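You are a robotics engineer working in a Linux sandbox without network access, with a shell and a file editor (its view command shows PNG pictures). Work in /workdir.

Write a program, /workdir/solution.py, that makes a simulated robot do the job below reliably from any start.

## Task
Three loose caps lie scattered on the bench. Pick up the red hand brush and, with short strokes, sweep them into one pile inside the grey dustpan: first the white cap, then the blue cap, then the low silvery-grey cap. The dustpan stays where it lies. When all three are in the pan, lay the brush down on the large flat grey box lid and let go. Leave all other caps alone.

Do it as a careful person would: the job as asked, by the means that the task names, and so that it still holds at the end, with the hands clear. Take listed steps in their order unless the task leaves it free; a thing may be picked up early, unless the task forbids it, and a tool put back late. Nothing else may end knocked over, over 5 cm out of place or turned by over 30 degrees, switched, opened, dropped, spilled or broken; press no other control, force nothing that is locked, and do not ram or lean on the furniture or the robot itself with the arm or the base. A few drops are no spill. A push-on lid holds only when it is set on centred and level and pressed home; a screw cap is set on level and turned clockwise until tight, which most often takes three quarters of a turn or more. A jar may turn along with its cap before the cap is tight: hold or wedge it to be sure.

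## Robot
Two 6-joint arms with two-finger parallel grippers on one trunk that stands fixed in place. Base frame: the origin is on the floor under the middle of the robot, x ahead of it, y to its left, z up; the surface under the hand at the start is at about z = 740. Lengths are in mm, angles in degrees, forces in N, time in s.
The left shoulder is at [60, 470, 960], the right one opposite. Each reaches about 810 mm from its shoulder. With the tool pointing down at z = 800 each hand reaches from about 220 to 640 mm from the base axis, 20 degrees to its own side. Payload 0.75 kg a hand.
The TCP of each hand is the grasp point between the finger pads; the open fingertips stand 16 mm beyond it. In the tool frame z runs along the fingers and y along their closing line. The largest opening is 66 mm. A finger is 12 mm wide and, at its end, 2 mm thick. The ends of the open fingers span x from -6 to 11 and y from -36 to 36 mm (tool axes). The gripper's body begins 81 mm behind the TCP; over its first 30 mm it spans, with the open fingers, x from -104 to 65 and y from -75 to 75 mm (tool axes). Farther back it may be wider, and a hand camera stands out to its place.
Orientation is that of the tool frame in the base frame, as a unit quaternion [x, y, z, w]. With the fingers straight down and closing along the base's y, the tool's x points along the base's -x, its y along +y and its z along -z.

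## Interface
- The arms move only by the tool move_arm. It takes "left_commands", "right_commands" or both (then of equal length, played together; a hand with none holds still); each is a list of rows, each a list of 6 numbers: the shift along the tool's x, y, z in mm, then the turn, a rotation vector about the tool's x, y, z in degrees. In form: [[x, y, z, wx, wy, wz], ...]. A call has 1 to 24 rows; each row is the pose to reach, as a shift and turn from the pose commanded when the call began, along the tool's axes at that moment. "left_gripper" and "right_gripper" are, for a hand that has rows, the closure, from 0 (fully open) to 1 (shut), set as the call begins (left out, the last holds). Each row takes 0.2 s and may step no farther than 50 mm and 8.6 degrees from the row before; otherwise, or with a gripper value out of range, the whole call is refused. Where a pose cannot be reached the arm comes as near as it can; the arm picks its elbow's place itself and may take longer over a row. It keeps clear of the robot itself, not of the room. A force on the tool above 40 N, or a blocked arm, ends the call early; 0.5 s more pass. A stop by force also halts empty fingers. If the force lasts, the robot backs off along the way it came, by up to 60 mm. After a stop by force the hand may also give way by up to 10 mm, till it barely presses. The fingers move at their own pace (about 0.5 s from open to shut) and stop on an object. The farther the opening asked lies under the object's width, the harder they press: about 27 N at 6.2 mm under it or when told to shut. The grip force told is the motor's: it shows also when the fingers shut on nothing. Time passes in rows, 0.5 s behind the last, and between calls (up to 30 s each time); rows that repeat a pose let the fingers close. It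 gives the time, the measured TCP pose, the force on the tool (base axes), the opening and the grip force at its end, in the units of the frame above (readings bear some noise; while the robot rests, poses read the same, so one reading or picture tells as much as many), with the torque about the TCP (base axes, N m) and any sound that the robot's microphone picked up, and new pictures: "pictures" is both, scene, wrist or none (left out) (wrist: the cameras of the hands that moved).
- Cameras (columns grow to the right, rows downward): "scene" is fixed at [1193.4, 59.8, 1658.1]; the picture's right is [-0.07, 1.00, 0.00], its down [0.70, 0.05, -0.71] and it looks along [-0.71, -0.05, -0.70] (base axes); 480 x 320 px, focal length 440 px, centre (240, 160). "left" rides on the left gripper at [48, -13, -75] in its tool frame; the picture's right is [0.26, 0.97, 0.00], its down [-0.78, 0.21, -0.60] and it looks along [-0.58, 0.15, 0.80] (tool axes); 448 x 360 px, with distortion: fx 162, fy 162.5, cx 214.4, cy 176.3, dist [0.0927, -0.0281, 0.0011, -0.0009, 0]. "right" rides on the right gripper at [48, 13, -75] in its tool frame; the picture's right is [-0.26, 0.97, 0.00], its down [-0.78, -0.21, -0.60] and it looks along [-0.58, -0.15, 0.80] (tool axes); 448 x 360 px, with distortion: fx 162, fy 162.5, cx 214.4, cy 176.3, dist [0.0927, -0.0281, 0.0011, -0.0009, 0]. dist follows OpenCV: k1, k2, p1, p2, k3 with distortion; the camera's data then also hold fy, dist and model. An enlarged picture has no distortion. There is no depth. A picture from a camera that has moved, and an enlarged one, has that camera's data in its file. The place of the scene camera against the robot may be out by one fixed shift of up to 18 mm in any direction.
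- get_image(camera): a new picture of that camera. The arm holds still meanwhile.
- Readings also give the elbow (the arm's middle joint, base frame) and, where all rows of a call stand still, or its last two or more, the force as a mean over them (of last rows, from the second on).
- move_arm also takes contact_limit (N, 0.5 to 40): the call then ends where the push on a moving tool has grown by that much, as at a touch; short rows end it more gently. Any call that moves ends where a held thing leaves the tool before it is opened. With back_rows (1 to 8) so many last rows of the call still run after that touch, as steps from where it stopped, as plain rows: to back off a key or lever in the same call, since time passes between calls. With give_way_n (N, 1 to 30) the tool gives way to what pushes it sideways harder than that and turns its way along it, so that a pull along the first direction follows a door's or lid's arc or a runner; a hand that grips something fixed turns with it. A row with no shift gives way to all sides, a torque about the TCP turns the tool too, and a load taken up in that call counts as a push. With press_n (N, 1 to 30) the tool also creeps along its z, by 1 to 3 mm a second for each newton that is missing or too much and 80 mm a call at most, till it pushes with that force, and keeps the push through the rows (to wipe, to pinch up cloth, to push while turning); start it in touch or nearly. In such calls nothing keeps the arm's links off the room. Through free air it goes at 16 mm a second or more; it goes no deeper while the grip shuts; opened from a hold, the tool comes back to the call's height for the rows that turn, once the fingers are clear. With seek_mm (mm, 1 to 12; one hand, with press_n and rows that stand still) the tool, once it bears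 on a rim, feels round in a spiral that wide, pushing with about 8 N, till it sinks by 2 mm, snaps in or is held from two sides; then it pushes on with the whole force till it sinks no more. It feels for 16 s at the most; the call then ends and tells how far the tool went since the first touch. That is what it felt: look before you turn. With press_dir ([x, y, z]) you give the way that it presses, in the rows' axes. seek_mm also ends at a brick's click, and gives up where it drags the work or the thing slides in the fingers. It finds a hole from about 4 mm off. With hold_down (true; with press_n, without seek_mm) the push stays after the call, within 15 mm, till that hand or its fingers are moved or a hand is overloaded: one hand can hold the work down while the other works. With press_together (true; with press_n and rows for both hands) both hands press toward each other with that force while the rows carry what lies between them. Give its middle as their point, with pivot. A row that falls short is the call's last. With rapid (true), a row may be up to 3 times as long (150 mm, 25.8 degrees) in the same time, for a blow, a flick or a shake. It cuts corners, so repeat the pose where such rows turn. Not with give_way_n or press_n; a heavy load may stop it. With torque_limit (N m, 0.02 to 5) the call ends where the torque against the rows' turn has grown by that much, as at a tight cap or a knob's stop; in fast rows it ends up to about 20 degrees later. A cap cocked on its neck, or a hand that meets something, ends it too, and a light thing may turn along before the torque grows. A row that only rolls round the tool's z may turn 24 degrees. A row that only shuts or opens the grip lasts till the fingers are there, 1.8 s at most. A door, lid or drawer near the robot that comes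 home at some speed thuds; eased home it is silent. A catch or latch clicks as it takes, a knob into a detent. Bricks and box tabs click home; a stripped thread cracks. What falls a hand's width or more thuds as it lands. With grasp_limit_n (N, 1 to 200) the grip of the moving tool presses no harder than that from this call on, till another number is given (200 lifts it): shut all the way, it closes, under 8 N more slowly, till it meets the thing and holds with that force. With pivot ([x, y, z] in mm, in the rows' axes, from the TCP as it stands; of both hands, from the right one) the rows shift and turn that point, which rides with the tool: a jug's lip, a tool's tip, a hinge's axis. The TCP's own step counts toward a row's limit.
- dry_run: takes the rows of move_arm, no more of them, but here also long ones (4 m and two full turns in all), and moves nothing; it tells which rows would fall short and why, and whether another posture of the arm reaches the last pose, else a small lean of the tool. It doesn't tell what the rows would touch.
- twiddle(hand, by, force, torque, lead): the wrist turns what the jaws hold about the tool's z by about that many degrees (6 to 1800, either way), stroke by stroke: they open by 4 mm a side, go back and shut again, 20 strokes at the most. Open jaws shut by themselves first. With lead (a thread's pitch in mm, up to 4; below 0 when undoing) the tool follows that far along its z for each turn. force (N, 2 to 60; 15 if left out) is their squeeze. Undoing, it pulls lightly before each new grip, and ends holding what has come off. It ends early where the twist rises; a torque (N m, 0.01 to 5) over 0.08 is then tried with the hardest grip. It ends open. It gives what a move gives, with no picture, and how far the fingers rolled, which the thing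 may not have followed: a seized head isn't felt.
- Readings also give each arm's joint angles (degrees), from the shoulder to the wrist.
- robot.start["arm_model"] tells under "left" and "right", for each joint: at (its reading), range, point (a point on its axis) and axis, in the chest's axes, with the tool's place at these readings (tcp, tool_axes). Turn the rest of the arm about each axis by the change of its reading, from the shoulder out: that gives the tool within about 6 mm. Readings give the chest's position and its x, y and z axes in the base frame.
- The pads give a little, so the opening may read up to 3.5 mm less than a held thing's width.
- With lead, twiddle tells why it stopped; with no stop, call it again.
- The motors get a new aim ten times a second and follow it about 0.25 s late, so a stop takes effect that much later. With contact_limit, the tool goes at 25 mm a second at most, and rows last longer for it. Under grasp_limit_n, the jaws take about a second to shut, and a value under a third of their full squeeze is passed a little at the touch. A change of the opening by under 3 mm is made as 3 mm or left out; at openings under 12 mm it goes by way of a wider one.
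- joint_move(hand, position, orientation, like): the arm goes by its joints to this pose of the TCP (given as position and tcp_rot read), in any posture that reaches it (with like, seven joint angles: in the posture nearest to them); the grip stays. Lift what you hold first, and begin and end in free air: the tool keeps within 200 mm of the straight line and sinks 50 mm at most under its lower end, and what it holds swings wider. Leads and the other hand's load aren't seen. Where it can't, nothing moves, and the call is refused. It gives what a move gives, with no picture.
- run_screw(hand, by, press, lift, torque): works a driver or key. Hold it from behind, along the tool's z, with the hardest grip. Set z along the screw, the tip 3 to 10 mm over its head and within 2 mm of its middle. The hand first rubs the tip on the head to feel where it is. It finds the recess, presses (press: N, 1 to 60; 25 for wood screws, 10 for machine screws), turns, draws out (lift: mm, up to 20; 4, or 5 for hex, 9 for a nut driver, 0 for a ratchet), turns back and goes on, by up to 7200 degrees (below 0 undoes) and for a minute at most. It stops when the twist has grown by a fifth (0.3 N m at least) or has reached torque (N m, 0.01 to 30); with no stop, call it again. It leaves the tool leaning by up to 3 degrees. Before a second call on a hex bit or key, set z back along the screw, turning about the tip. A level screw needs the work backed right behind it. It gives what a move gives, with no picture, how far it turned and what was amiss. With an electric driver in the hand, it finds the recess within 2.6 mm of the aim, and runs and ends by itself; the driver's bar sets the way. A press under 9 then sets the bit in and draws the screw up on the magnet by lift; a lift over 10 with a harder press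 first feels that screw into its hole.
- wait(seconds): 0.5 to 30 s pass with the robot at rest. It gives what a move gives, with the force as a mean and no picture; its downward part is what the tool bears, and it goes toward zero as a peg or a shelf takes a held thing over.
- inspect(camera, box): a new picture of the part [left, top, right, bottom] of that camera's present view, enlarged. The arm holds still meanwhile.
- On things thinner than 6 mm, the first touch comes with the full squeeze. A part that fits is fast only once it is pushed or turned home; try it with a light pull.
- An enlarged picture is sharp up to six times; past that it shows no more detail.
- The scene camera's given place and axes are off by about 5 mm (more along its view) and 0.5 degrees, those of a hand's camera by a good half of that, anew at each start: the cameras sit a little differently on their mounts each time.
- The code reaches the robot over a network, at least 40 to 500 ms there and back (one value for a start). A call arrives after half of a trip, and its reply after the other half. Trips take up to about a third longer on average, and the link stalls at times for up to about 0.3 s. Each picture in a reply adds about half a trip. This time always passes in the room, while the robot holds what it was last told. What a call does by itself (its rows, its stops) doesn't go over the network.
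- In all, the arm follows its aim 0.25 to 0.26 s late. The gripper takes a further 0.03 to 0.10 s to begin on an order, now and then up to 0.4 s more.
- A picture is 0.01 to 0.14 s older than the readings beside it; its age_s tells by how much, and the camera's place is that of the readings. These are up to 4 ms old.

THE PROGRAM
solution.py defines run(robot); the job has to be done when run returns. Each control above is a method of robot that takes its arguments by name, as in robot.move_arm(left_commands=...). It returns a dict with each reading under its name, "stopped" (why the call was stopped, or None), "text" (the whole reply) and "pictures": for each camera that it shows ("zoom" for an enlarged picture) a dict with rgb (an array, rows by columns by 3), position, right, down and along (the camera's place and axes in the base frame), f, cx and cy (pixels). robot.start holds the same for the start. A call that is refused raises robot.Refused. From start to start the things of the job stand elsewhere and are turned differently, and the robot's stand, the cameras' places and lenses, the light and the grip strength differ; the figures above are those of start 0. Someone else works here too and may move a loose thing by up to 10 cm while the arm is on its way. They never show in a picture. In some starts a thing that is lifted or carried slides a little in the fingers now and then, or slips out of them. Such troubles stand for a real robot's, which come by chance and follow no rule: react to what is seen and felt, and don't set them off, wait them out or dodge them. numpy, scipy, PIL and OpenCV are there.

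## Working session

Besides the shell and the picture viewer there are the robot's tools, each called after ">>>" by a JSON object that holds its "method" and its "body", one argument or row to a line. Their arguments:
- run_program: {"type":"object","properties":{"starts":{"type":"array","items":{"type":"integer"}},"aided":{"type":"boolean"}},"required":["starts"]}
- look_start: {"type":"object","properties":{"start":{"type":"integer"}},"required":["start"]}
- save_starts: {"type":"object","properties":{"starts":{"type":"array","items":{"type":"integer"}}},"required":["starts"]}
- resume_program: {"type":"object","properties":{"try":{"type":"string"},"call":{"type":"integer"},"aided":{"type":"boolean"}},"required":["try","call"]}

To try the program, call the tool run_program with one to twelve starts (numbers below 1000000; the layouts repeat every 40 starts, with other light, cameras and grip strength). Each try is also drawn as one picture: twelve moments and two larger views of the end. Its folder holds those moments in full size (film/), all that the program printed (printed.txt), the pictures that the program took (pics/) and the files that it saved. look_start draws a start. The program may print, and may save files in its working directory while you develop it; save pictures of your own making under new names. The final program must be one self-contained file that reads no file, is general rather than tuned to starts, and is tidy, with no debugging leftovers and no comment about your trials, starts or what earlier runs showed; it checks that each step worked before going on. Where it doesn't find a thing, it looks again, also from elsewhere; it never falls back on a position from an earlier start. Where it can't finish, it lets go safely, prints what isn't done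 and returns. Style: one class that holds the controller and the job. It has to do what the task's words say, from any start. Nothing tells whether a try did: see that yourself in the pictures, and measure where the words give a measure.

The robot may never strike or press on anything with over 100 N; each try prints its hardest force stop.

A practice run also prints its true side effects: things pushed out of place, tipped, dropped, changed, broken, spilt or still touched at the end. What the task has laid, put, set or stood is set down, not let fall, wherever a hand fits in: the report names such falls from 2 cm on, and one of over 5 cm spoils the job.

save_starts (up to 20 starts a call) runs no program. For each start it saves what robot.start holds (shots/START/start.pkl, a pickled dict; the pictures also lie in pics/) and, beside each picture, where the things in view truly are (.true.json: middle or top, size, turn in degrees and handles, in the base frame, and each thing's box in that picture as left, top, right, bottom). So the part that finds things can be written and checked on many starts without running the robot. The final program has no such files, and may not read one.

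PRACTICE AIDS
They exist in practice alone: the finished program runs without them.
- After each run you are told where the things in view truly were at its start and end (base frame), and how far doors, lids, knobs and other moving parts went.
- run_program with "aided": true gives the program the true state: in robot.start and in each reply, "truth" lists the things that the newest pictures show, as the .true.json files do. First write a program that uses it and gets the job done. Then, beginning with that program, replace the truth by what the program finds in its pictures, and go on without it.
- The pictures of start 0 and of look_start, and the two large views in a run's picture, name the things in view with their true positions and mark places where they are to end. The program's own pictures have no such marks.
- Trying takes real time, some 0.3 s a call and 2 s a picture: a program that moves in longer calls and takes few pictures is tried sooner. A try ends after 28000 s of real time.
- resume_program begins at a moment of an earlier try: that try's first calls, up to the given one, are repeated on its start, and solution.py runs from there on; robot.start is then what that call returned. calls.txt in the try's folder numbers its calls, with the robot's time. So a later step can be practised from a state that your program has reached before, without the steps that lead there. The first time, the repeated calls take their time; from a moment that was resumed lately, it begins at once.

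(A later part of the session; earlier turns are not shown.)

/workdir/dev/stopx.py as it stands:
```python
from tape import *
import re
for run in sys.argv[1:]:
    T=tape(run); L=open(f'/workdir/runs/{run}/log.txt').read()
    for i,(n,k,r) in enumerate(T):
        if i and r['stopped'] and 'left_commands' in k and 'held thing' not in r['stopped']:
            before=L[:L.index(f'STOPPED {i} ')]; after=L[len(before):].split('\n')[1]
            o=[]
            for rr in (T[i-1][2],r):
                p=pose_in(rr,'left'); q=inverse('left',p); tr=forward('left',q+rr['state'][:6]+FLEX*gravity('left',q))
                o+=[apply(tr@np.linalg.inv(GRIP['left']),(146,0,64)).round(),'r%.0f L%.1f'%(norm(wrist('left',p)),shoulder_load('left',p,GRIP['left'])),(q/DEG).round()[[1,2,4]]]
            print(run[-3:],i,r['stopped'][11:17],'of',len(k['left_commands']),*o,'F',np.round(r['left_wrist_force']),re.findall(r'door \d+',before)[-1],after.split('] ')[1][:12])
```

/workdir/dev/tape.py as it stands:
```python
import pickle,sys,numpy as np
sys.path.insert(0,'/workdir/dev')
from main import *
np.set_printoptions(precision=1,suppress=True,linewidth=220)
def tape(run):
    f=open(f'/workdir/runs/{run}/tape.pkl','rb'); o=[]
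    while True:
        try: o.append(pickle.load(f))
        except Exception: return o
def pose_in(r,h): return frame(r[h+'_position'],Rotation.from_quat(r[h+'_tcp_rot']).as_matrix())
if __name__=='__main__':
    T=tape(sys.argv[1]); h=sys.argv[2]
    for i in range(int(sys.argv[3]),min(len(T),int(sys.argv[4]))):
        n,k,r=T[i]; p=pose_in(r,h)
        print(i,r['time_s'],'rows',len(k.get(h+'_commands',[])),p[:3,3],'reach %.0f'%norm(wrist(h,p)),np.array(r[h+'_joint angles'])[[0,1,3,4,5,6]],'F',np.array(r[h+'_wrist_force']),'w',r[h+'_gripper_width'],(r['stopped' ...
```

>>> {"method": "run_program", "body": {
  "starts": [724,764,637,632]
}}

```text
start 724: the program ran to its end; ended at 605 s after 163 calls; force stops 11, the hardest at 40 N; side effects: none; picture: runs/083_start724/film.png
truly, at the start (base frame, mm): hand brush middle [379.0, -182.0, 779.0], turned 100.0 degrees; ribbed cap middle [526.0, -41.0, 753.0], turned 153.0 degrees; dustpan middle [572.0, 293.0, 772.0], turned 62.0 degrees; ribbed cap middle [400.0, 10.0, 753.0], turned -90.0 degrees; short-shot cap middle [264.0, 94.0, 748.0], turned 130.0 degrees; packing box lid middle [567.0, -292.0, 749.0], turned 87.0 degrees
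truly, at the end (base frame, mm): hand brush middle [541.0, 3.0, 779.0], turned -14.0 degrees; ribbed cap middle [580.0, 325.0, 757.0], turned 159.0 degrees; dustpan middle [572.0, 293.0, 772.0], turned 62.0 degrees; ribbed cap middle [818.0, 266.0, 753.0], turned -118.0 degrees; short-shot cap middle [264.0, 94.0, 748.0], turned 130.0 degrees; packing box lid middle [567.0, -292.0, 749.0], turned 87.0 degrees; marker pen middle [490.0, -650.0, 749.0], turned -70.0 degrees; sponge middle [590.0, -640.0, 756.0]
truly, parts that move: mould cleaner spray button slides from 0 (shut) to 3 (open) mm: -0 at the start, -0 to -0 on the way, -0 at the end
trying again: stopped in row 10 (left hand): the force on the tool passed its limit 
trying again: stopped in row 18 (left hand): the force on the tool passed its limit 
trying again: stopped in row 10 (left hand): the force on the tool passed its limit 
trying again: stopped in row 12 (left hand): the force on the tool passed its limit 
trying again: stopped in row 14 (left hand): the force on the tool passed its limit 
trying again: stopped in row 12 (left hand): the force on the tool passed its limit 
trying again: stopped in row 9 (left hand): the force on the tool passed its limit a
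trying again: stopped in row 8 (left hand): the force on the tool passed its limit a
trying again: stopped in row 8 (left hand): the force on the tool passed its limit a
trying again: stopped in row 9 (left hand): the force on the tool passed its limit a
stopping: too many tries; not done: the blue cap isn't in the pan, the grey cap isn't in the pan, the brush isn't on the lid
the hands haven't withdrawn yet: stopped in row 7 (left hand): the force on the tool passed its limit at 40 N (the readings are from after the stop); the commanded pose is now the measured one
calls 163 swept 1 laid False wall 451

start 764: the program ran to its end; ended at 744 s after 228 calls; force stops 3, the hardest at 40 N; side effects: none; picture: runs/083_start764/film.png
truly, at the start (base frame, mm): hand brush middle [379.0, -182.0, 779.0], turned 100.0 degrees; ribbed cap middle [526.0, -41.0, 753.0], turned 153.0 degrees; dustpan middle [573.0, 293.0, 772.0], turned 62.0 degrees; ribbed cap middle [400.0, 10.0, 753.0], turned -90.0 degrees; short-shot cap middle [264.0, 94.0, 748.0], turned 130.0 degrees; packing box lid middle [567.0, -292.0, 749.0], turned 87.0 degrees
truly, at the end (base frame, mm): hand brush middle [567.0, -286.0, 797.0], turned 103.0 degrees; ribbed cap middle [591.0, 318.0, 757.0], turned -178.0 degrees; dustpan middle [572.0, 293.0, 772.0], turned 62.0 degrees; ribbed cap middle [653.0, 318.0, 757.0], turned -88.0 degrees; short-shot cap middle [624.0, 368.0, 753.0], turned 101.0 degrees; packing box lid middle [567.0, -292.0, 749.0], turned 87.0 degrees; marker pen middle [490.0, -650.0, 749.0], turned -70.0 degrees; sponge middle [590.0, -640.0, 756.0]
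truly, parts that move: right bench drawer slides from 0 (shut) to 360 (open) mm: 0 at the start, 0 to 0 on the way, 0 at the end; mould cleaner spray button slides from 0 (shut) to 3 (open) mm: -0 at the start, -0 to -0 on the way, -0 at the end; mould release spray button slides from 0 (shut) to 3 (open) mm: -0 at the start, -0 to -0 on the way, -0 at the end; rust guard spray button slides from 0 (shut) to 3 (open) mm: -0 at the start, -0 to -0 on the way, -0 at the end
trying again: stopped in row 23 (left hand): the force on the tool passed its limit 
trying again: stopped in row 18 (left hand): the force on the tool passed its limit 
trying again: stopped in row 12 (left hand): the force on the tool passed its limit 
calls 228 swept 3 laid True wall 557

start 637: the program ran to its end; ended at 801 s after 248 calls; force stops 2, the hardest at 40 N; side effects: none; picture: runs/083_start637/film.png
truly, at the start (base frame, mm): hand brush middle [289.0, -409.0, 779.0], turned 80.0 degrees; ribbed cap middle [619.0, -124.0, 753.0], turned -173.0 degrees; dustpan middle [526.0, 182.0, 772.0], turned 44.0 degrees; ribbed cap middle [402.0, -101.0, 753.0], turned -125.0 degrees; short-shot cap middle [263.0, -11.0, 748.0], turned -112.0 degrees; packing box lid middle [548.0, -408.0, 749.0], turned -90.0 degrees; left bench drawer middle [333.0, 50.0, 616.0], slid to 0.0 (shut 0.0, open 360.0)
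truly, at the end (base frame, mm): hand brush middle [546.0, -401.0, 797.0], turned 105.0 degrees; ribbed cap middle [535.0, 205.0, 757.0], turned 176.0 degrees; dustpan middle [523.0, 180.0, 772.0], turned 43.0 degrees; ribbed cap middle [589.0, 183.0, 757.0], turned -148.0 degrees; short-shot cap middle [584.0, 240.0, 753.0], turned -140.0 degrees; packing box lid middle [548.0, -408.0, 749.0], turned -90.0 degrees; marker pen middle [490.0, -750.0, 749.0], turned -70.0 degrees
truly, parts that move: left bench drawer slides from 0 (shut) to 360 (open) mm: 0 at the start, 0 to 0 on the way, 0 at the end; mould cleaner spray button slides from 0 (shut) to 3 (open) mm: -0 at the start, -0 to -0 on the way, -0 at the end; right bench drawer slides from 0 (shut) to 360 (open) mm: 0 at the start, 0 to 0 on the way, 0 at the end; rust guard spray button slides from 0 (shut) to 3 (open) mm: -0 at the start, -0 to -0 on the way, -0 at the end
trying again: stopped in row 14 (left hand): the force on the tool passed its limit 
trying again: stopped in row 11 (left hand): the force on the tool passed its limit 
calls 248 swept 3 laid True wall 605

start 632: the program ran to its end; ended at 508 s after 183 calls; force stops 0; side effects: none; picture: runs/083_start632/film.png
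truly, at the start (base frame, mm): hand brush middle [350.0, -178.0, 770.0], turned -116.0 degrees; ribbed cap middle [575.0, -25.0, 753.0], turned -38.0 degrees; dustpan middle [442.0, 395.0, 772.0], turned -16.0 degrees; ribbed cap middle [359.0, 72.0, 753.0], turned -126.0 degrees; short-shot cap middle [229.0, 154.0, 748.0], turned -159.0 degrees; packing box lid middle [540.0, -240.0, 749.0], turned -90.0 degrees
truly, at the end (base frame, mm): hand brush middle [542.0, -265.0, 797.0], turned 104.0 degrees; ribbed cap middle [471.0, 383.0, 757.0], turned 7.0 degrees; dustpan middle [442.0, 395.0, 772.0], turned -16.0 degrees; ribbed cap middle [521.0, 413.0, 757.0], turned -138.0 degrees; short-shot cap middle [520.0, 356.0, 753.0], turned 157.0 degrees; packing box lid middle [544.0, -270.0, 749.0], turned -91.0 degrees; marker pen middle [440.0, -600.0, 749.0], turned -70.0 degrees; sponge middle [540.0, -590.0, 756.0]
truly, parts that move: mould release spray button slides from 0 (shut) to 3 (open) mm: -0 at the start, -0 to -0 on the way, -0 at the end; mould cleaner spray button slides from 0 (shut) to 3 (open) mm: -0 at the start, -0 to -0 on the way, -0 at the end; rust guard spray button slides from 0 (shut) to 3 (open) mm: -0 at the start, -0 to -0 on the way, -0 at the end
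calls 183 swept 3 laid True wall 424
```

View /workdir/runs/083_start724/film.png

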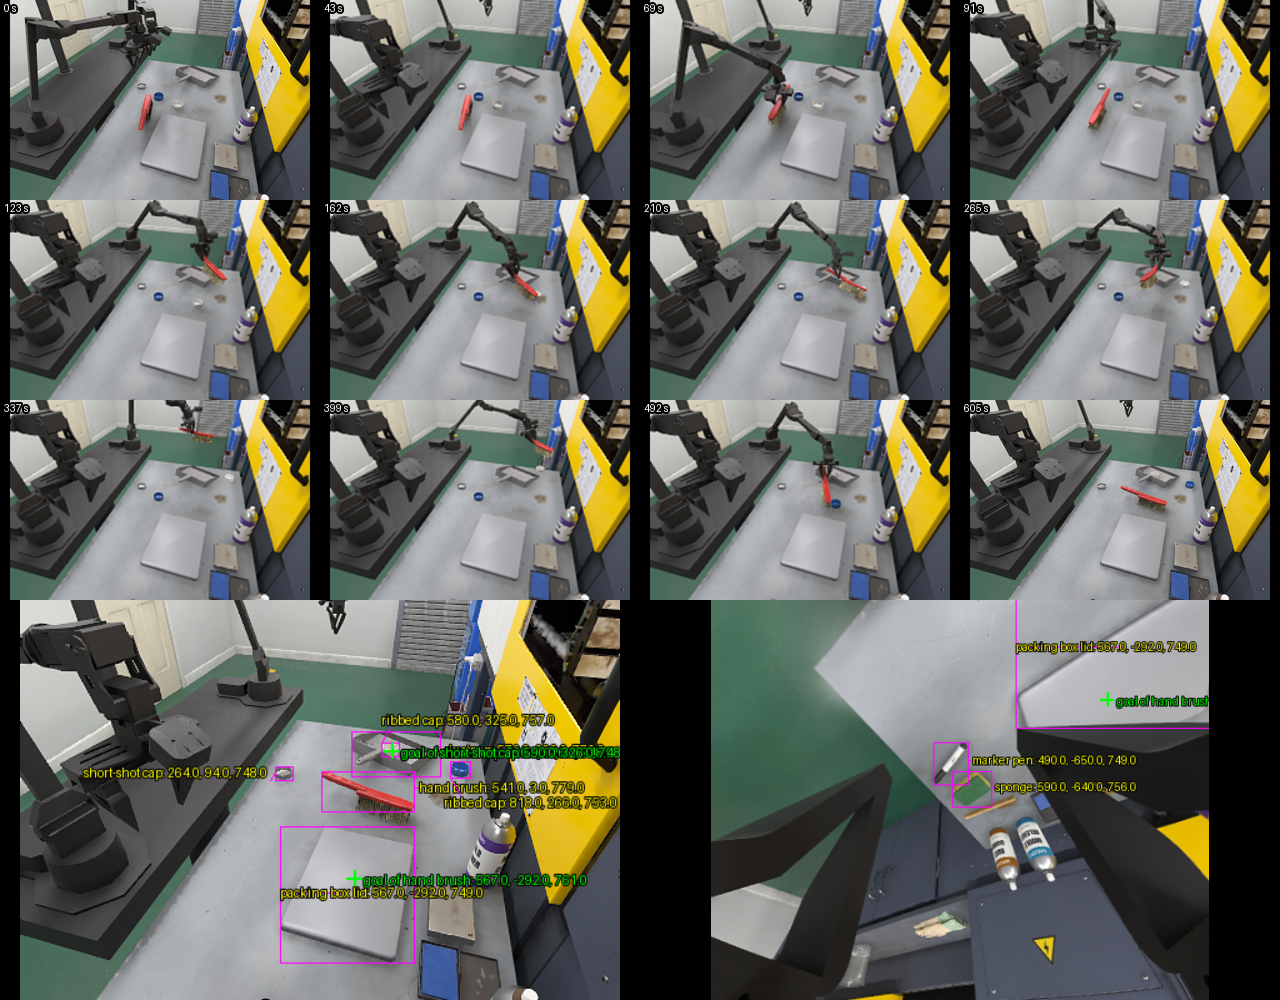

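```bash
cd /workdir && tail -90 runs/083_start724/log.txt | cut -c1-220; cd dev; python3 stopx.py 083_start724 083_start764 083_start637 2>&1 | cut -c1-220
```

```text
[105 403s] sweep_stroke 
[106 406s] look left {'pan': True, 'bench': True, 'lid': None}
[106 406s] track_caps ['white']
[106 406s] find_cap white[746 440] pan[664 438]/-119 door 945 age 0 seat -2/0 w 21.4 OFF along -2 side 3
[106 406s] next_stroke white at [-41.5  71.4] dir -126 turn -7 L 40.0 hold [-1. 92.  3.  0.] MOUNT gap 13 price 6.5
[109 413s] sweep_stroke 
[110 416s] look left {'pan': True, 'bench': None, 'lid': None}
[110 416s] track_caps ['white']
[110 416s] find_cap white[726 419] pan[664 438]/-119 door 945 age 0 seat -3/-0 w 21.4 OFF along 0 side -4
[110 416s] next_stroke white at [-13.7  63.8] dir -141 turn -22 L 90.0 hold [ -1. 116.   3. -14.]  price 4.0
[112 424s] sweep_stroke 
[113 428s] look left {'pan': True, 'bench': None, 'lid': None}
[113 428s] track_caps ['white']
[113 428s] find_cap white[662 358] pan[664 437]/-119 door 945 age 0 seat -3/0 w 21.4 OFF along -2 side 8
[113 428s] next_stroke white at [70.3 36.8] dir -149 turn -30 L 85.0 hold [ -1. 116.  14.   0.]  price 2.2
[115 436s] sweep_stroke 
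[117 439s] settle -4/-0
[118 443s] look left {'pan': True, 'bench': None, 'lid': None}
[118 443s] track_caps ['white']
[118 443s] find_cap white[589 317] pan[665 437]/-119 door 945 age 0 seat -3/0 w 21.4 OFF along -1 side -2
[118 443s] next_stroke white at [142.1  -8.1] stays
[119 448s] look left {'pan': None, 'bench': None, 'lid': None}
[119 448s] track_caps ['blue']
[119 448s] find_cap blue[400   9] pan[664 437]/-119 door 945 age 1 seat -3/-0 w 21.4
[119 448s] next_stroke blue at [502.3 -23.9] stays
[120 454s] look left {'pan': None, 'bench': None, 'lid': None}
[120 454s] track_caps ['grey']
[120 454s] find_cap grey[271 100] pan[664 437]/-119 door 945 age inf seat -3/-0 w 21.4
[121 457s] look left {'pan': None, 'bench': None, 'lid': None}
[121 457s] track_caps ['blue']
[121 457s] find_cap blue[400   9] pan[664 437]/-119 door 945 age inf seat -3/-0 w 21.4
[122 463s] look left {'pan': True, 'bench': None, 'lid': None}
[122 463s] find_pan pan[663 437]/-119
[123 467s] look left {'pan': None, 'bench': None, 'lid': None}
[123 467s] track_caps ['blue']
[123 467s] find_cap blue[400   9] pan[663 437]/-119 door 945 age 1 seat -3/-0 w 21.4
[123 467s] next_stroke blue at [501.9 -22.4] dir -21 turn 97 L 120.0 hold [ 1. 60.  6.  0.]  price 44.4
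[125 478s] sweep_stroke 
[126 484s] look left {'pan': None, 'bench': None, 'lid': True}
[126 484s] track_caps ['blue']
[126 484s] find_cap blue[508 -36] pan[663 436]/-119 door 945 age 2 seat -4/-0 w 21.4 OFF along -4 side -2
[126 484s] next_stroke blue at [487.8  93.6] dir 16 turn 135 L 120.0 hold [  1. 116.  14.   0.]  price 41.7
[128 492s] sweep_stroke 
[130 495s] settle -3/-0
[131 499s] look left {'pan': None, 'bench': None, 'lid': True}
[131 499s] track_caps ['blue']
[131 499s] find_cap blue[621  -4] pan[663 436]/-119 door 945 age 3 seat -3/0 w 21.4 OFF along -3 side -0
[131 499s] next_stroke blue at [404.7 177. ] dir 38 turn 157 L 120.0 hold [  1. 116.  14.   0.]  price 39.1
[133 507s] sweep_stroke 
[134 512s] look left {'pan': None, 'bench': None, 'lid': None}
[134 512s] track_caps ['blue']
[134 512s] find_cap blue[717  65] pan[663 436]/-119 door 944 age 4 seat -3/0 w 21.4 OFF along -2 side -6
[134 512s] next_stroke blue at [297.7 227.8] dir 61 turn -180 L 90.0 hold [ 1. 92.  6.  0.]  price 36.4
[136 520s] sweep_stroke 
[137 525s] look left {'pan': None, 'bench': None, 'lid': None}
[137 525s] track_caps ['blue']
[137 525s] find_cap blue[764 143] pan[663 436]/-119 door 943 age 5 seat -3/0 w 21.4 OFF along 1 side -3
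[137 525s] next_stroke blue at [206.8 230.3] dir 61 turn -180 L 120.0 hold [ 1. 60.  6.  0.]  price 34.1
   STOPPED 139 stopped in row 18 (left hand): the force on the to
[139 533s] sweep_stroke raised stopped in row 18 (left hand): the force
   STOPPED 140 stopped in row 10 (left hand): the force on the to
[140 536s] look raised stopped in row 10 (left hand): the force
[140 536s] find_cap raised stopped in row 10 (left hand): the force
   STOPPED 141 stopped in row 12 (left hand): the force on the to
[141 540s] look raised stopped in row 12 (left hand): the force
[141 540s] find_cap raised stopped in row 12 (left hand): the force
   STOPPED 142 stopped in row 14 (left hand): the force on the to
[142 543s] look raised stopped in row 14 (left hand): the force
[142 543s] find_cap raised stopped in row 14 (left hand): the force
[143 548s] look left {'pan': True, 'bench': None, 'lid': None}
[143 548s] track_caps ['blue']
[143 548s] find_cap blue[823 245] pan[661 437]/-119 door 943 age 0 seat -3/0 w 21.4
[143 548s] next_stroke blue at [ 88.4 234.7] dir 83 turn -158 L 90.0 hold [  1.  60.   3. -14.]  price 30.7
   STOPPED 145 stopped in row 12 (left hand): the force on the to
[145 556s] sweep_stroke raised stopped in row 12 (left hand): the force
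   STOPPED 146 stopped in row 9 (left hand): the force on the too
[146 559s] look raised stopped in row 9 (left hand): the force 
[146 559s] find_cap raised stopped in row 9 (left hand): the force 
   STOPPED 147 stopped in row 8 (left hand): the force on the too
[147 561s] look raised stopped in row 8 (left hand): the force 
[147 561s] find_cap raised stopped in row 8 (left hand): the force 
   STOPPED 148 stopped in row 8 (left hand): the force on the too
[148 564s] look raised stopped in row 8 (left hand): the force 
[148 564s] find_cap raised stopped in row 8 (left hand): the force 
   STOPPED 149 stopped in row 9 (left hand): the force on the too
[149 566s] look raised stopped in row 9 (left hand): the force 
[149 566s] find_cap raised stopped in row 9 (left hand): the force 
   STOPPED 150 stopped in row 7 (left hand): the force on the too
[150 569s] put raised stopped in row 7 (left hand): the force 
[161 596s] put brush[540   0]/-15/r0/z0
724 77 row 10 of 24 [869. 193. 798.] r567 L12.2 [55. 53. 43.] [897. 183. 876.] r582 L12.4 [55. 43. 46.] F [-14.   5.  -3.] door 943 look raised 
724 139 row 18 of 18 [801.  53. 910.] r577 L11.9 [47. 47. 57.] [881. 161. 796.] r592 L12.7 [64. 36. 52.] F [-10.   2.  -1.] door 943 sweep_stroke
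724 140 row 10 of 24 [881. 161. 796.] r592 L12.7 [64. 36. 52.] [869. 165. 793.] r594 L12.6 [63. 34. 58.] F [ 7. -4.  1.] door 943 look raised 
724 141 row 12 of 24 [869. 165. 793.] r594 L12.6 [63. 34. 58.] [862. 170. 865.] r595 L12.4 [57. 33. 66.] F [-12.   4.   0.] door 943 look raised 
724 142 row 14 of 24 [862. 170. 865.] r595 L12.4 [57. 33. 66.] [841. 178. 958.] r598 L11.9 [49. 30. 76.] F [ 0. -1.  2.] door 943 look raised 
724 145 row 12 of 20 [893. 180. 893.] r597 L12.6 [58. 31. 58.] [909. 199. 786.] r591 L12.8 [66. 37. 44.] F [-21.   8.   0.] door 943 sweep_stroke
724 146 row 9  of 24 [909. 199. 786.] r591 L12.8 [66. 37. 44.] [900. 201. 784.] r593 L12.7 [65. 35. 50.] F [-13.   4.  -0.] door 943 look raised 
724 147 row 8  of 24 [900. 201. 784.] r593 L12.7 [65. 35. 50.] [892. 205. 780.] r594 L12.7 [65. 33. 54.] F [-19.   5.  -0.] door 943 look raised 
724 148 row 8  of 24 [892. 205. 780.] r594 L12.7 [65. 33. 54.] [885. 208. 779.] r596 L12.7 [65. 32. 58.] F [ 2. -1.  0.] door 943 look raised 
724 149 row 9  of 24 [885. 208. 779.] r596 L12.7 [65. 32. 58.] [875. 213. 778.] r598 L12.6 [65. 30. 63.] F [ 1. -0.  2.] door 943 look raised 
724 150 row 7  of 24 [875. 213. 778.] r598 L12.6 [65. 30. 63.] [868. 217. 777.] r598 L12.6 [64. 29. 66.] F [-6.  2.  0.] door 943 put raised s
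764 61 row 23 of 24 [912. 351. 801.] r545 L12.0 [54. 63. 25.] [799. 644. 906.] r584 L11.9 [54. 42. 60.] F [ 5. -0.  4.] door 943 look raised 
764 104 row 18 of 18 [790.  40. 904.] r565 L11.7 [45. 53. 50.] [868. 151. 802.] r578 L12.4 [59. 46. 45.] F [-13.   2.  -1.] door 944 sweep_stroke
764 118 row 12 of 24 [871. 350. 892.] r592 L11.9 [50. 36. 69.] [884. 355. 779.] r589 L12.4 [59. 39. 60.] F [-37.   3.  -2.] door 943 sweep_stroke
637 103 row 14 of 19 [736. -58. 909.] r583 L12.1 [50. 43. 54.] [767. -30. 792.] r576 L12.4 [58. 47. 41.] F [-7.  5. -1.] door 933 sweep_stroke
637 110 row 11 of 15 [761. -25. 906.] r589 L12.2 [51. 38. 59.] [781. -16. 788.] r583 L12.6 [60. 43. 45.] F [-3.  3.  1.] door 934 sweep_stroke
```

```bash
cd /workdir && cat src/e_plan.py; cat dev/tape.py dev/stopx.py
```

```text
    # ---------------------------------------------------------------- planning

    def terrain(self, without=()):
        """The heights of the things on the bench, cell by cell, and the room round them at each level."""
        height = np.zeros(CELLS, np.uint8)

        def paint(image, pose, x0, x1, y0, y1, value):
            corners = apply(pose, [(x0, y0, 0), (x1, y0, 0), (x1, y1, 0), (x0, y1, 0)])[:, :2]
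            cv2.fillConvexPoly(image, np.rint((corners - CORNER)[:, ::-1] / CELL * 16).astype(np.int32), value, shift=4)

        pan, caps = self.pose_of("pan"), np.zeros(CELLS, np.uint8)
        paint(height, self.pose_of("lid"), -LID_HALF[0], LID_HALF[0], -LID_HALF[1], LID_HALF[1], int(LID_HEIGHT))
        for depth, side in product(range(0, 170, 7), (1, -1)):
            paint(height, pan, depth, PAN_DEPTH, 119.5 * side, 121.5 * side, int(8 + 0.27 * depth))
        paint(height, pan, PAN_DEPTH - 3, PAN_DEPTH, -PAN_HALF, PAN_HALF, 51)
        paint(height, pan, PAN_DEPTH, PAN_LENGTH, -12, 12, 64)
        for name in CAPS.keys() - set(without):
            middle = np.rint((self.spot_of(name)[:2] - CORNER)[::-1] / CELL).astype(int).tolist()
            for image in [height] + [caps] * (name in self.swept):
                cv2.circle(image, middle, int(CAP_RADIUS / CELL), 26 if image is height else 1, -1)

        def room(blocked):
            return CELL * (np.minimum(cv2.distanceTransform(np.uint8(~blocked), cv2.DIST_L2, 5).ravel(), 400) - 0.5)

        floor = np.zeros(CELLS, np.uint8)
        paint(floor, pan, 0, PAN_DEPTH, -PAN_HALF, PAN_HALF, 1)
        return Record(height=height.ravel(), room=np.array([room(height > level) for level in LEVELS]),
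                      outside=room((height > 0) | (floor > 0)), inside=room((height > 0) & (caps == 0)))

    def edge_room(self, points):
        """How far points lie within the bench's edges."""
        at = local(self.pose_of("bench"), points)
        return np.minimum(np.minimum(at[..., 0], BENCH_DEPTH - at[..., 0]), -at[..., 1])

    def brush_room(self, land, spots, direction, height, hand="left"):
        """For each hold and each place of the cap: how much room the brush has; negative out of reach."""
        grip, cells = GRIP[hand], cells_at(spots)
        body = body_points(grip, WIDTH[hand])
        x, y = spots[:, :2].T.astype(np.float32)
        rooms = []
        for hold in HOLDS:
            brush = brush_at_cap(direction, hold, height)
            points, pose = apply(brush, body[:, :3]), brush @ grip
            levels, high = level_at(points[:, 2]), points[:, 2] > BENCH + 25
            door = np.float32(self.door_gap(pose, grip)) - x
            room = np.minimum(x + np.float32((points[:, 0] - body[:, 3])[high].min() - PLATFORM_X - 4), 3 * (door - 24))
            for level, offset, radius in zip(levels.tolist(), cell_offsets(points).tolist(), body[:, 3].tolist()):
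                if level < len(LEVELS) - 1:
                    np.minimum(room, land.room[level].take(cells + offset, mode="clip") - radius, out=room)
            (wx, wy, wz), (zx, zy, zz) = wrist(hand, pose).tolist(), pose[:3, 2].tolist()
            radius = np.maximum(np.hypot(x + wx, y + wy), 1)
            ex, ey = (x + wx) / radius, (y + wy) / radius
            slant = np.minimum(np.hypot(radius, wz) / 604, 1)
            droop = np.arccos(slant) - np.arctan2(wz, radius)
            bend = -(ex * zx + ey * zy) * np.sin(droop) - zz * np.cos(droop)
            room = np.minimum(room, 2 * np.minimum(float(np.sqrt(REACH ** 2 - wz ** 2)) - radius,
                                                   x + float(platform_gap(pose[:3, 3] - 55 * pose[:3, 2]))))
            outward = ex * float(np.cos(direction)) + ey * float(np.sin(direction)) > -0.3
            by_elbow = (outward & (door > 52)) * np.minimum(0.5 * (ELBOW_REACH + 4 - np.hypot(radius, wz)), 8)
            room = np.minimum(room, np.maximum(100 * (MOST_LOAD - shoulder_load(hand, pose, grip, x, y)), by_elbow))
            hx, hy = brush[:2, 0].tolist()
            easy = (bend > 0.22) & (radius > LEAST_RADIUS + 5) & (ex * hx + ey * hy > -0.85)
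            rooms.append(np.where(easy & (hand == "left" or hold[3] == 0), room + self.slack, -1))
        return np.array(rooms)

    def cap_room(self, land, spots, turn):
        """How much room a cap has at these places when it moves at this angle to the way into the pan."""
        deep = local(self.pose_of("pan"), spots)[..., 0] > PAN_LIP + 20
        room = np.where(deep | (abs(turn) < 50 * DEG), land.inside[cells_at(spots)], land.outside[cells_at(spots)])
        room = np.minimum(room - CAP_RADIUS, self.edge_room(spots) - 8)
        for name in self.swept:
            room = np.where(norm(spots - self.spot_of(name)) < 2 * CAP_RADIUS - 14, -1, room)
        return room

    @staticmethod
    def price(brush_room, cap_room, start, end, turn):
        """The price of strokes from start to end (in the pan's frame), for each hold."""
        side, along, pitch, roll = HOLDS.T[..., None]
        length = norm(end - start)
        mouth = (abs(end[:, 1]) < PAN_HALF) & (end[:, 0] < PAN_DEPTH) & (abs(turn) < 50 * DEG)
        mounts = mouth & (start[:, 0] < OVER_LIP) & (end[:, 0] > -38)
        mounting = np.where(end[:, 0] < -12, np.inf, 1 + (start[:, 0] < -55) + 6 * turn ** 2)
        awkward = 0.9 * roll ** 2 + 0.15 * (along < 50) + 0.35 * (along > 100) + 1.2 * (pitch - 3 * DEG)
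        awkward += 0.7 * (pitch == 5.5 * DEG) + (along == DIPPED) * (4 + abs(side) * np.where(pitch < 20 * DEG, 3, 0.7))
        unfit = 14 * roll ** 2 + 1.5 * (along < 50) + 8 * (pitch - 3 * DEG) + 1e3 * (along == DIPPED)
        travel = 1 + length / 200 + 0.4 * (length / 140) ** 2 + crowding(cap_room) + np.where(mounts, mounting, 0)
        return np.float32(awkward) + crowding(brush_room) + np.float32(unfit) * mounts + np.float32(travel)

    def pile_price(self, spots):
        """The price of leaving the next cap at these places: low where it adds well to the pile."""
        depth, side, _ = np.moveaxis(local(self.pose_of("pan"), spots), -1, 0)
        inside = (depth > PAN_LIP + CAP_RADIUS) & (depth < PAN_DEPTH - CAP_RADIUS) & (abs(side) < PAN_HALF - CAP_RADIUS)
        if not self.swept:
            return np.where(inside, (depth - 145) ** 2 / 350 + side ** 2 / 700, np.inf)
        apart = np.array([np.maximum(0, norm(spots - self.spot_of(name)) - 2 * CAP_RADIUS) for name in self.swept])
        price = apart.min(0) ** 2 / 90 + apart.max(0) ** 2 / 300 + np.maximum(0, 90 - depth) ** 2 / 120
        if len(self.swept) == 1:
            price += np.maximum(0, 125 - depth) ** 2 / 900
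        return np.where(inside, price, np.inf)

    def chart(self, name, land):
        """The price of the cheapest way to the pile from every place, on a 10 mm grid in the pan's frame."""
        pan = self.pose_of("pan")
        nodes = grid((-950, -950), (951, 951), 10, 0)
        world = apply(pan, nodes) * [1, 1, 0] + [0, 0, BENCH]
        used = (self.cap_room(land, world, 0) > 0) & (world[..., 1] > -300) & (norm(world - shoulder("left")) < 960)
        rows, columns = np.nonzero(used)
        number = np.full(used.shape, len(rows))
        number[used] = np.arange(len(rows))
        nodes, spots, costs, targets = nodes[used], world[used], [], []
        steps = [(a, b) for a, b in product(range(-4, 5), repeat=2) if sorted((abs(a), abs(b))) in
                 ([0, 1], [1, 4], [1, 2], [1, 1])]
        for a, b in steps:
            turn, step = np.arctan2(b, a), 10 * np.array([a, b, 0])
            direction = self.state[SLOT["pan"]][3] + turn
            brush = np.pad(self.brush_room(land, spots, direction, CAPS[name]), ((0, 0), (0, 1)))
            cap = np.append(self.cap_room(land, spots, turn), 0)
            run_up = self.brush_room(land, spots - RUN_UP * way(direction), direction, CAPS[name])
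            run = np.minimum(brush[:, :-1], run_up)
            run[DRAGS], path = brush[DRAGS, :-1], np.inf
            for count in range(1, int((LONGEST + 5) / norm(step)) + 1):
                target = number[np.clip(rows + count * a, 0, 190), np.clip(columns + count * b, 0, 190)]
                run, path = np.minimum(run, brush[:, target]), np.minimum(path, cap[target])
                if count * norm(step) > 19:
                    costs.append(self.price(run, path, nodes, nodes + count * step, turn).min(0))
                    targets.append(target)
        costs, targets = np.array(costs), np.array(targets)
        values = np.full(used.shape, 1e3, np.float32)
        values[used] = np.minimum(self.pile_price(spots), 1e3)
        for _ in range(60):
            risky = values + 0.1 * np.minimum(cv2.dilate(values, np.ones((3, 3))) - values, 20)
            better = np.minimum(values[used], (costs + np.append(risky[used], np.inf)[targets]).min(0))
            if (values[used] - better).max() < 1e-3:
                break
            values[used] = better
        return Record(name=name, values=risky, pan=pan, things=self.landmarks(name))

    def landmarks(self, name):
        others = [self.spot_of(other) for other in (*CAPS, "lid") if other != name]
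        pan = apply(self.pose_of("pan"), [(0, 120, 0), (0, -120, 0), (PAN_LENGTH, 0, 0)])
        return np.vstack([others, pan, (np.median(self.doors), 0, 0)])

    def next_stroke(self, name):
        """The best next stroke for a cap, or None if none is of use."""
        hand, land, cap, pan = self.holder, self.terrain([name]), self.spot_of(name), self.pose_of("pan")
        if not self.route or self.route.name != name or norm(self.route.things - self.landmarks(name)).max() > 10:
            self.route = self.chart(name, land)
        lengths = np.arange(0, LONGEST + 1, 5)
        start, options = np.repeat(local(pan, cap)[None], len(lengths), 0), []
        for turn in np.arange(-23, 25) * 7.5 * DEG:
            direction = self.state[SLOT["pan"]][3] + turn
            ends = cap + lengths[:, None] * way(direction)
            gap = (-CAP_RADIUS - start[0, 0]) / max(np.cos(turn), 0.1)
            inward = abs(turn) < 50 * DEG and start[0, 0] < OVER_LIP
            flicks = inward and gap < LIP_GAP + 10 and abs(start[0, 1]) < PAN_HALF
            run_ups = np.array([max(RUN_UP, -FLICK_FROM - gap) if flicks else RUN_UP, RUN_UP])
            spots = np.vstack([cap - run_ups[:, None] * way(direction), ends])
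            room = self.brush_room(land, spots, direction, CAPS[name], hand)
            room[DRAGS, :2] = room[DRAGS, 2:3]
            run = np.minimum.accumulate(room[:, 1:], 1)[:, 1:]
            path = self.cap_room(land, ends, turn)
            path = np.minimum.accumulate(np.where((lengths < 20) & (path > path[0] - 0.5), np.maximum(path, 12), path))
            after = np.minimum(self.value_at(ends), self.pile_price(ends))
            if hand == "right":
                after = np.minimum(after, 200) + np.maximum(0, from_shoulder("left", ends) - EASY_SWEEP + 30) / 5
            price = self.price(run, path, start, local(pan, ends), turn) + after + 1.5 * flicks * (room[:, :1] < 8)
            price += self.doubts[:, None]
            price[:, lengths < 15] = np.inf
            for h, k in zip(*np.unravel_index(np.argsort(price, None)[:4], price.shape)):
                options.append(Record(price=price[h, k], direction=direction, hold=HOLDS[h], length=lengths[k], gap=gap,
                                      run_up=0 if DRAGS[h] else run_ups[int(room[h, 0] < 8)], start=cap, drags=DRAGS[h],
                                      mounts=inward and gap < lengths[k] and self.in_pan(ends[k], OVER_LIP), name=name))
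        for stroke in sorted(options, key=lambda option: option.price):
            if stroke.price >= min(self.pile_price(cap) - 0.5, 500):
                break
            ends = [self.stroke_pose(name, stroke, at) for at in (-stroke.run_up, stroke.length)]
            if all(reachable(hand, tipped(pose, slack), self.grip, np.inf) for pose in ends for slack in (0, 3 * DEG)):
                return stroke
        return None

    def learn(self, stroke, cap):
        """Make the place that a stroke began at as dear as it proved to be, and doubt a hold that missed the cap."""
        nodes = apply(self.route.pan, grid((-950, -950), (951, 951), 10, 0))
        near = norm((nodes - stroke.start)[..., :2]) < 11
        if self.holder == "left":
            self.route.values[near] = np.maximum(self.route.values[near], stroke.price)
        missed = norm(cap - stroke.start) < min(0.4 * stroke.length, 12) and not stroke.mounts
        missed |= stroke.mounts and stroke.gap < LIP_GAP + 10 and not self.in_pan(cap, OVER_LIP)
        alike = (HOLDS[:, 2:] == stroke.hold[2:]).sum(1) + (HOLDS[:, 1] == stroke.hold[1])
        self.doubts = self.doubts + alike ** 2 / 6 if missed else self.doubts / 2

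    def value_at(self, spots):
        """The chart's price at these places; a dead end next door counts as dear, not as endless."""
        at = local(self.route.pan, spots)[:, 1::-1] / 10 + 95
        corners = np.floor(at).astype(int)[:, None] + np.array(list(product((0, 1), repeat=2)))
        values = self.route.values[corners[..., 1].clip(0, 190), corners[..., 0].clip(0, 190)]
        weights = np.prod(1 - abs(at[:, None] - corners), -1)
        return (np.minimum(values, values.min(1, keepdims=True) + 25) * weights).sum(1)

    def in_pan(self, spot, least):
        depth, side, _ = local(self.pose_of("pan"), spot)
        return bool(least < depth < PAN_DEPTH and abs(side) < PAN_HALF)

    def free_spot(self, grips, near, margin=20):
        """A pose in which the brush stands clear on the bench and can be held by each (hand, grip).

        Its bristles keep the margin from the bench's edges.
        """
        land, options = self.terrain(), []
        spots = grid((260, -260), (700, 560), 20, BENCH).reshape(-1, 3)
        body = np.vstack([body_points(grip, 66) for _, grip in grips])
        for heading in np.arange(0, 360, 15) * DEG:
            points = spots[:, None] + body[:, :3] @ rot_z(heading).T
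            levels = level_at(points[0, :, 2])
            room = np.where(levels == 0, land.outside[cells_at(points)], land.room[levels, cells_at(points)])
            room = (np.minimum(room, points[..., 0] - PLATFORM_X) - body[:, 3]).min(1)
            edge = self.edge_room(points[:, levels == 0]).min(1)
            room = np.minimum(room, edge - margin)
            price = 2 * crowding(room - 10) + np.maximum(0, 70 - room) / 30 + np.maximum(0, 100 - edge) / 25
            price += np.maximum(0, PLATFORM_X + 165 - points[:, levels == 0, 0].min(1)) / 50  # room to topple
            price += norm(spots - near[:3, 3]) / 250 + abs(wrap(heading - np.arctan2(near[1, 0], near[0, 0]))) / 2
            options += [(p, frame(spot, rot_z(heading))) for p, spot in zip(price, spots) if np.isfinite(p)]
        for _, pose in sorted(options, key=lambda option: option[0]):
            if all(reachable(hand, shifted(pose @ held, 12 * way(a * DEG)), grip) for hand, grip in grips
                   for held in (grip, eased(hand, grip)) for a in range(0, 360, 90)):
                return pose
        return None
import pickle,sys,numpy as np
sys.path.insert(0,'/workdir/dev')
from main import *
np.set_printoptions(precision=1,suppress=True,linewidth=220)
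def tape(run):
    f=open(f'/workdir/runs/{run}/tape.pkl','rb'); o=[]
    while True:
        try: o.append(pickle.load(f))
        except Exception: return o
def pose_in(r,h): return frame(r[h+'_position'],Rotation.from_quat(r[h+'_tcp_rot']).as_matrix())
if __name__=='__main__':
    T=tape(sys.argv[1]); h=sys.argv[2]
    for i in range(int(sys.argv[3]),min(len(T),int(sys.argv[4]))):
        n,k,r=T[i]; p=pose_in(r,h)
        print(i,r['time_s'],'rows',len(k.get(h+'_commands',[])),p[:3,3],'reach %.0f'%norm(wrist(h,p)),np.array(r[h+'_joint angles'])[[0,1,3,4,5,6]],'F',np.array(r[h+'_wrist_force']),'w',r[h+'_gripper_width'],(r['stopped'] or '')[:18])
from tape import *
import re
for run in sys.argv[1:]:
    T=tape(run); L=open(f'/workdir/runs/{run}/log.txt').read()
    for i,(n,k,r) in enumerate(T):
        if i and r['stopped'] and 'left_commands' in k and 'held thing' not in r['stopped']:
            before=L[:L.index(f'STOPPED {i} ')]; after=L[len(before):].split('\n')[1]
            o=[]
            for rr in (T[i-1][2],r):
                p=pose_in(rr,'left'); q=inverse('left',p); tr=forward('left',q+rr['state'][:6]+FLEX*gravity('left',q))
                o+=[apply(tr@np.linalg.inv(GRIP['left']),(146,0,64)).round(),'r%.0f L%.1f'%(norm(wrist('left',p)),shoulder_load('left',p,GRIP['left'])),(q/DEG).round()[[1,2,4]]]
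            print(run[-3:],i,r['stopped'][11:17],'of',len(k['left_commands']),*o,'F',np.round(r['left_wrist_force']),re.findall(r'door \d+',before)[-1],after.split('] ')[1][:12])
```

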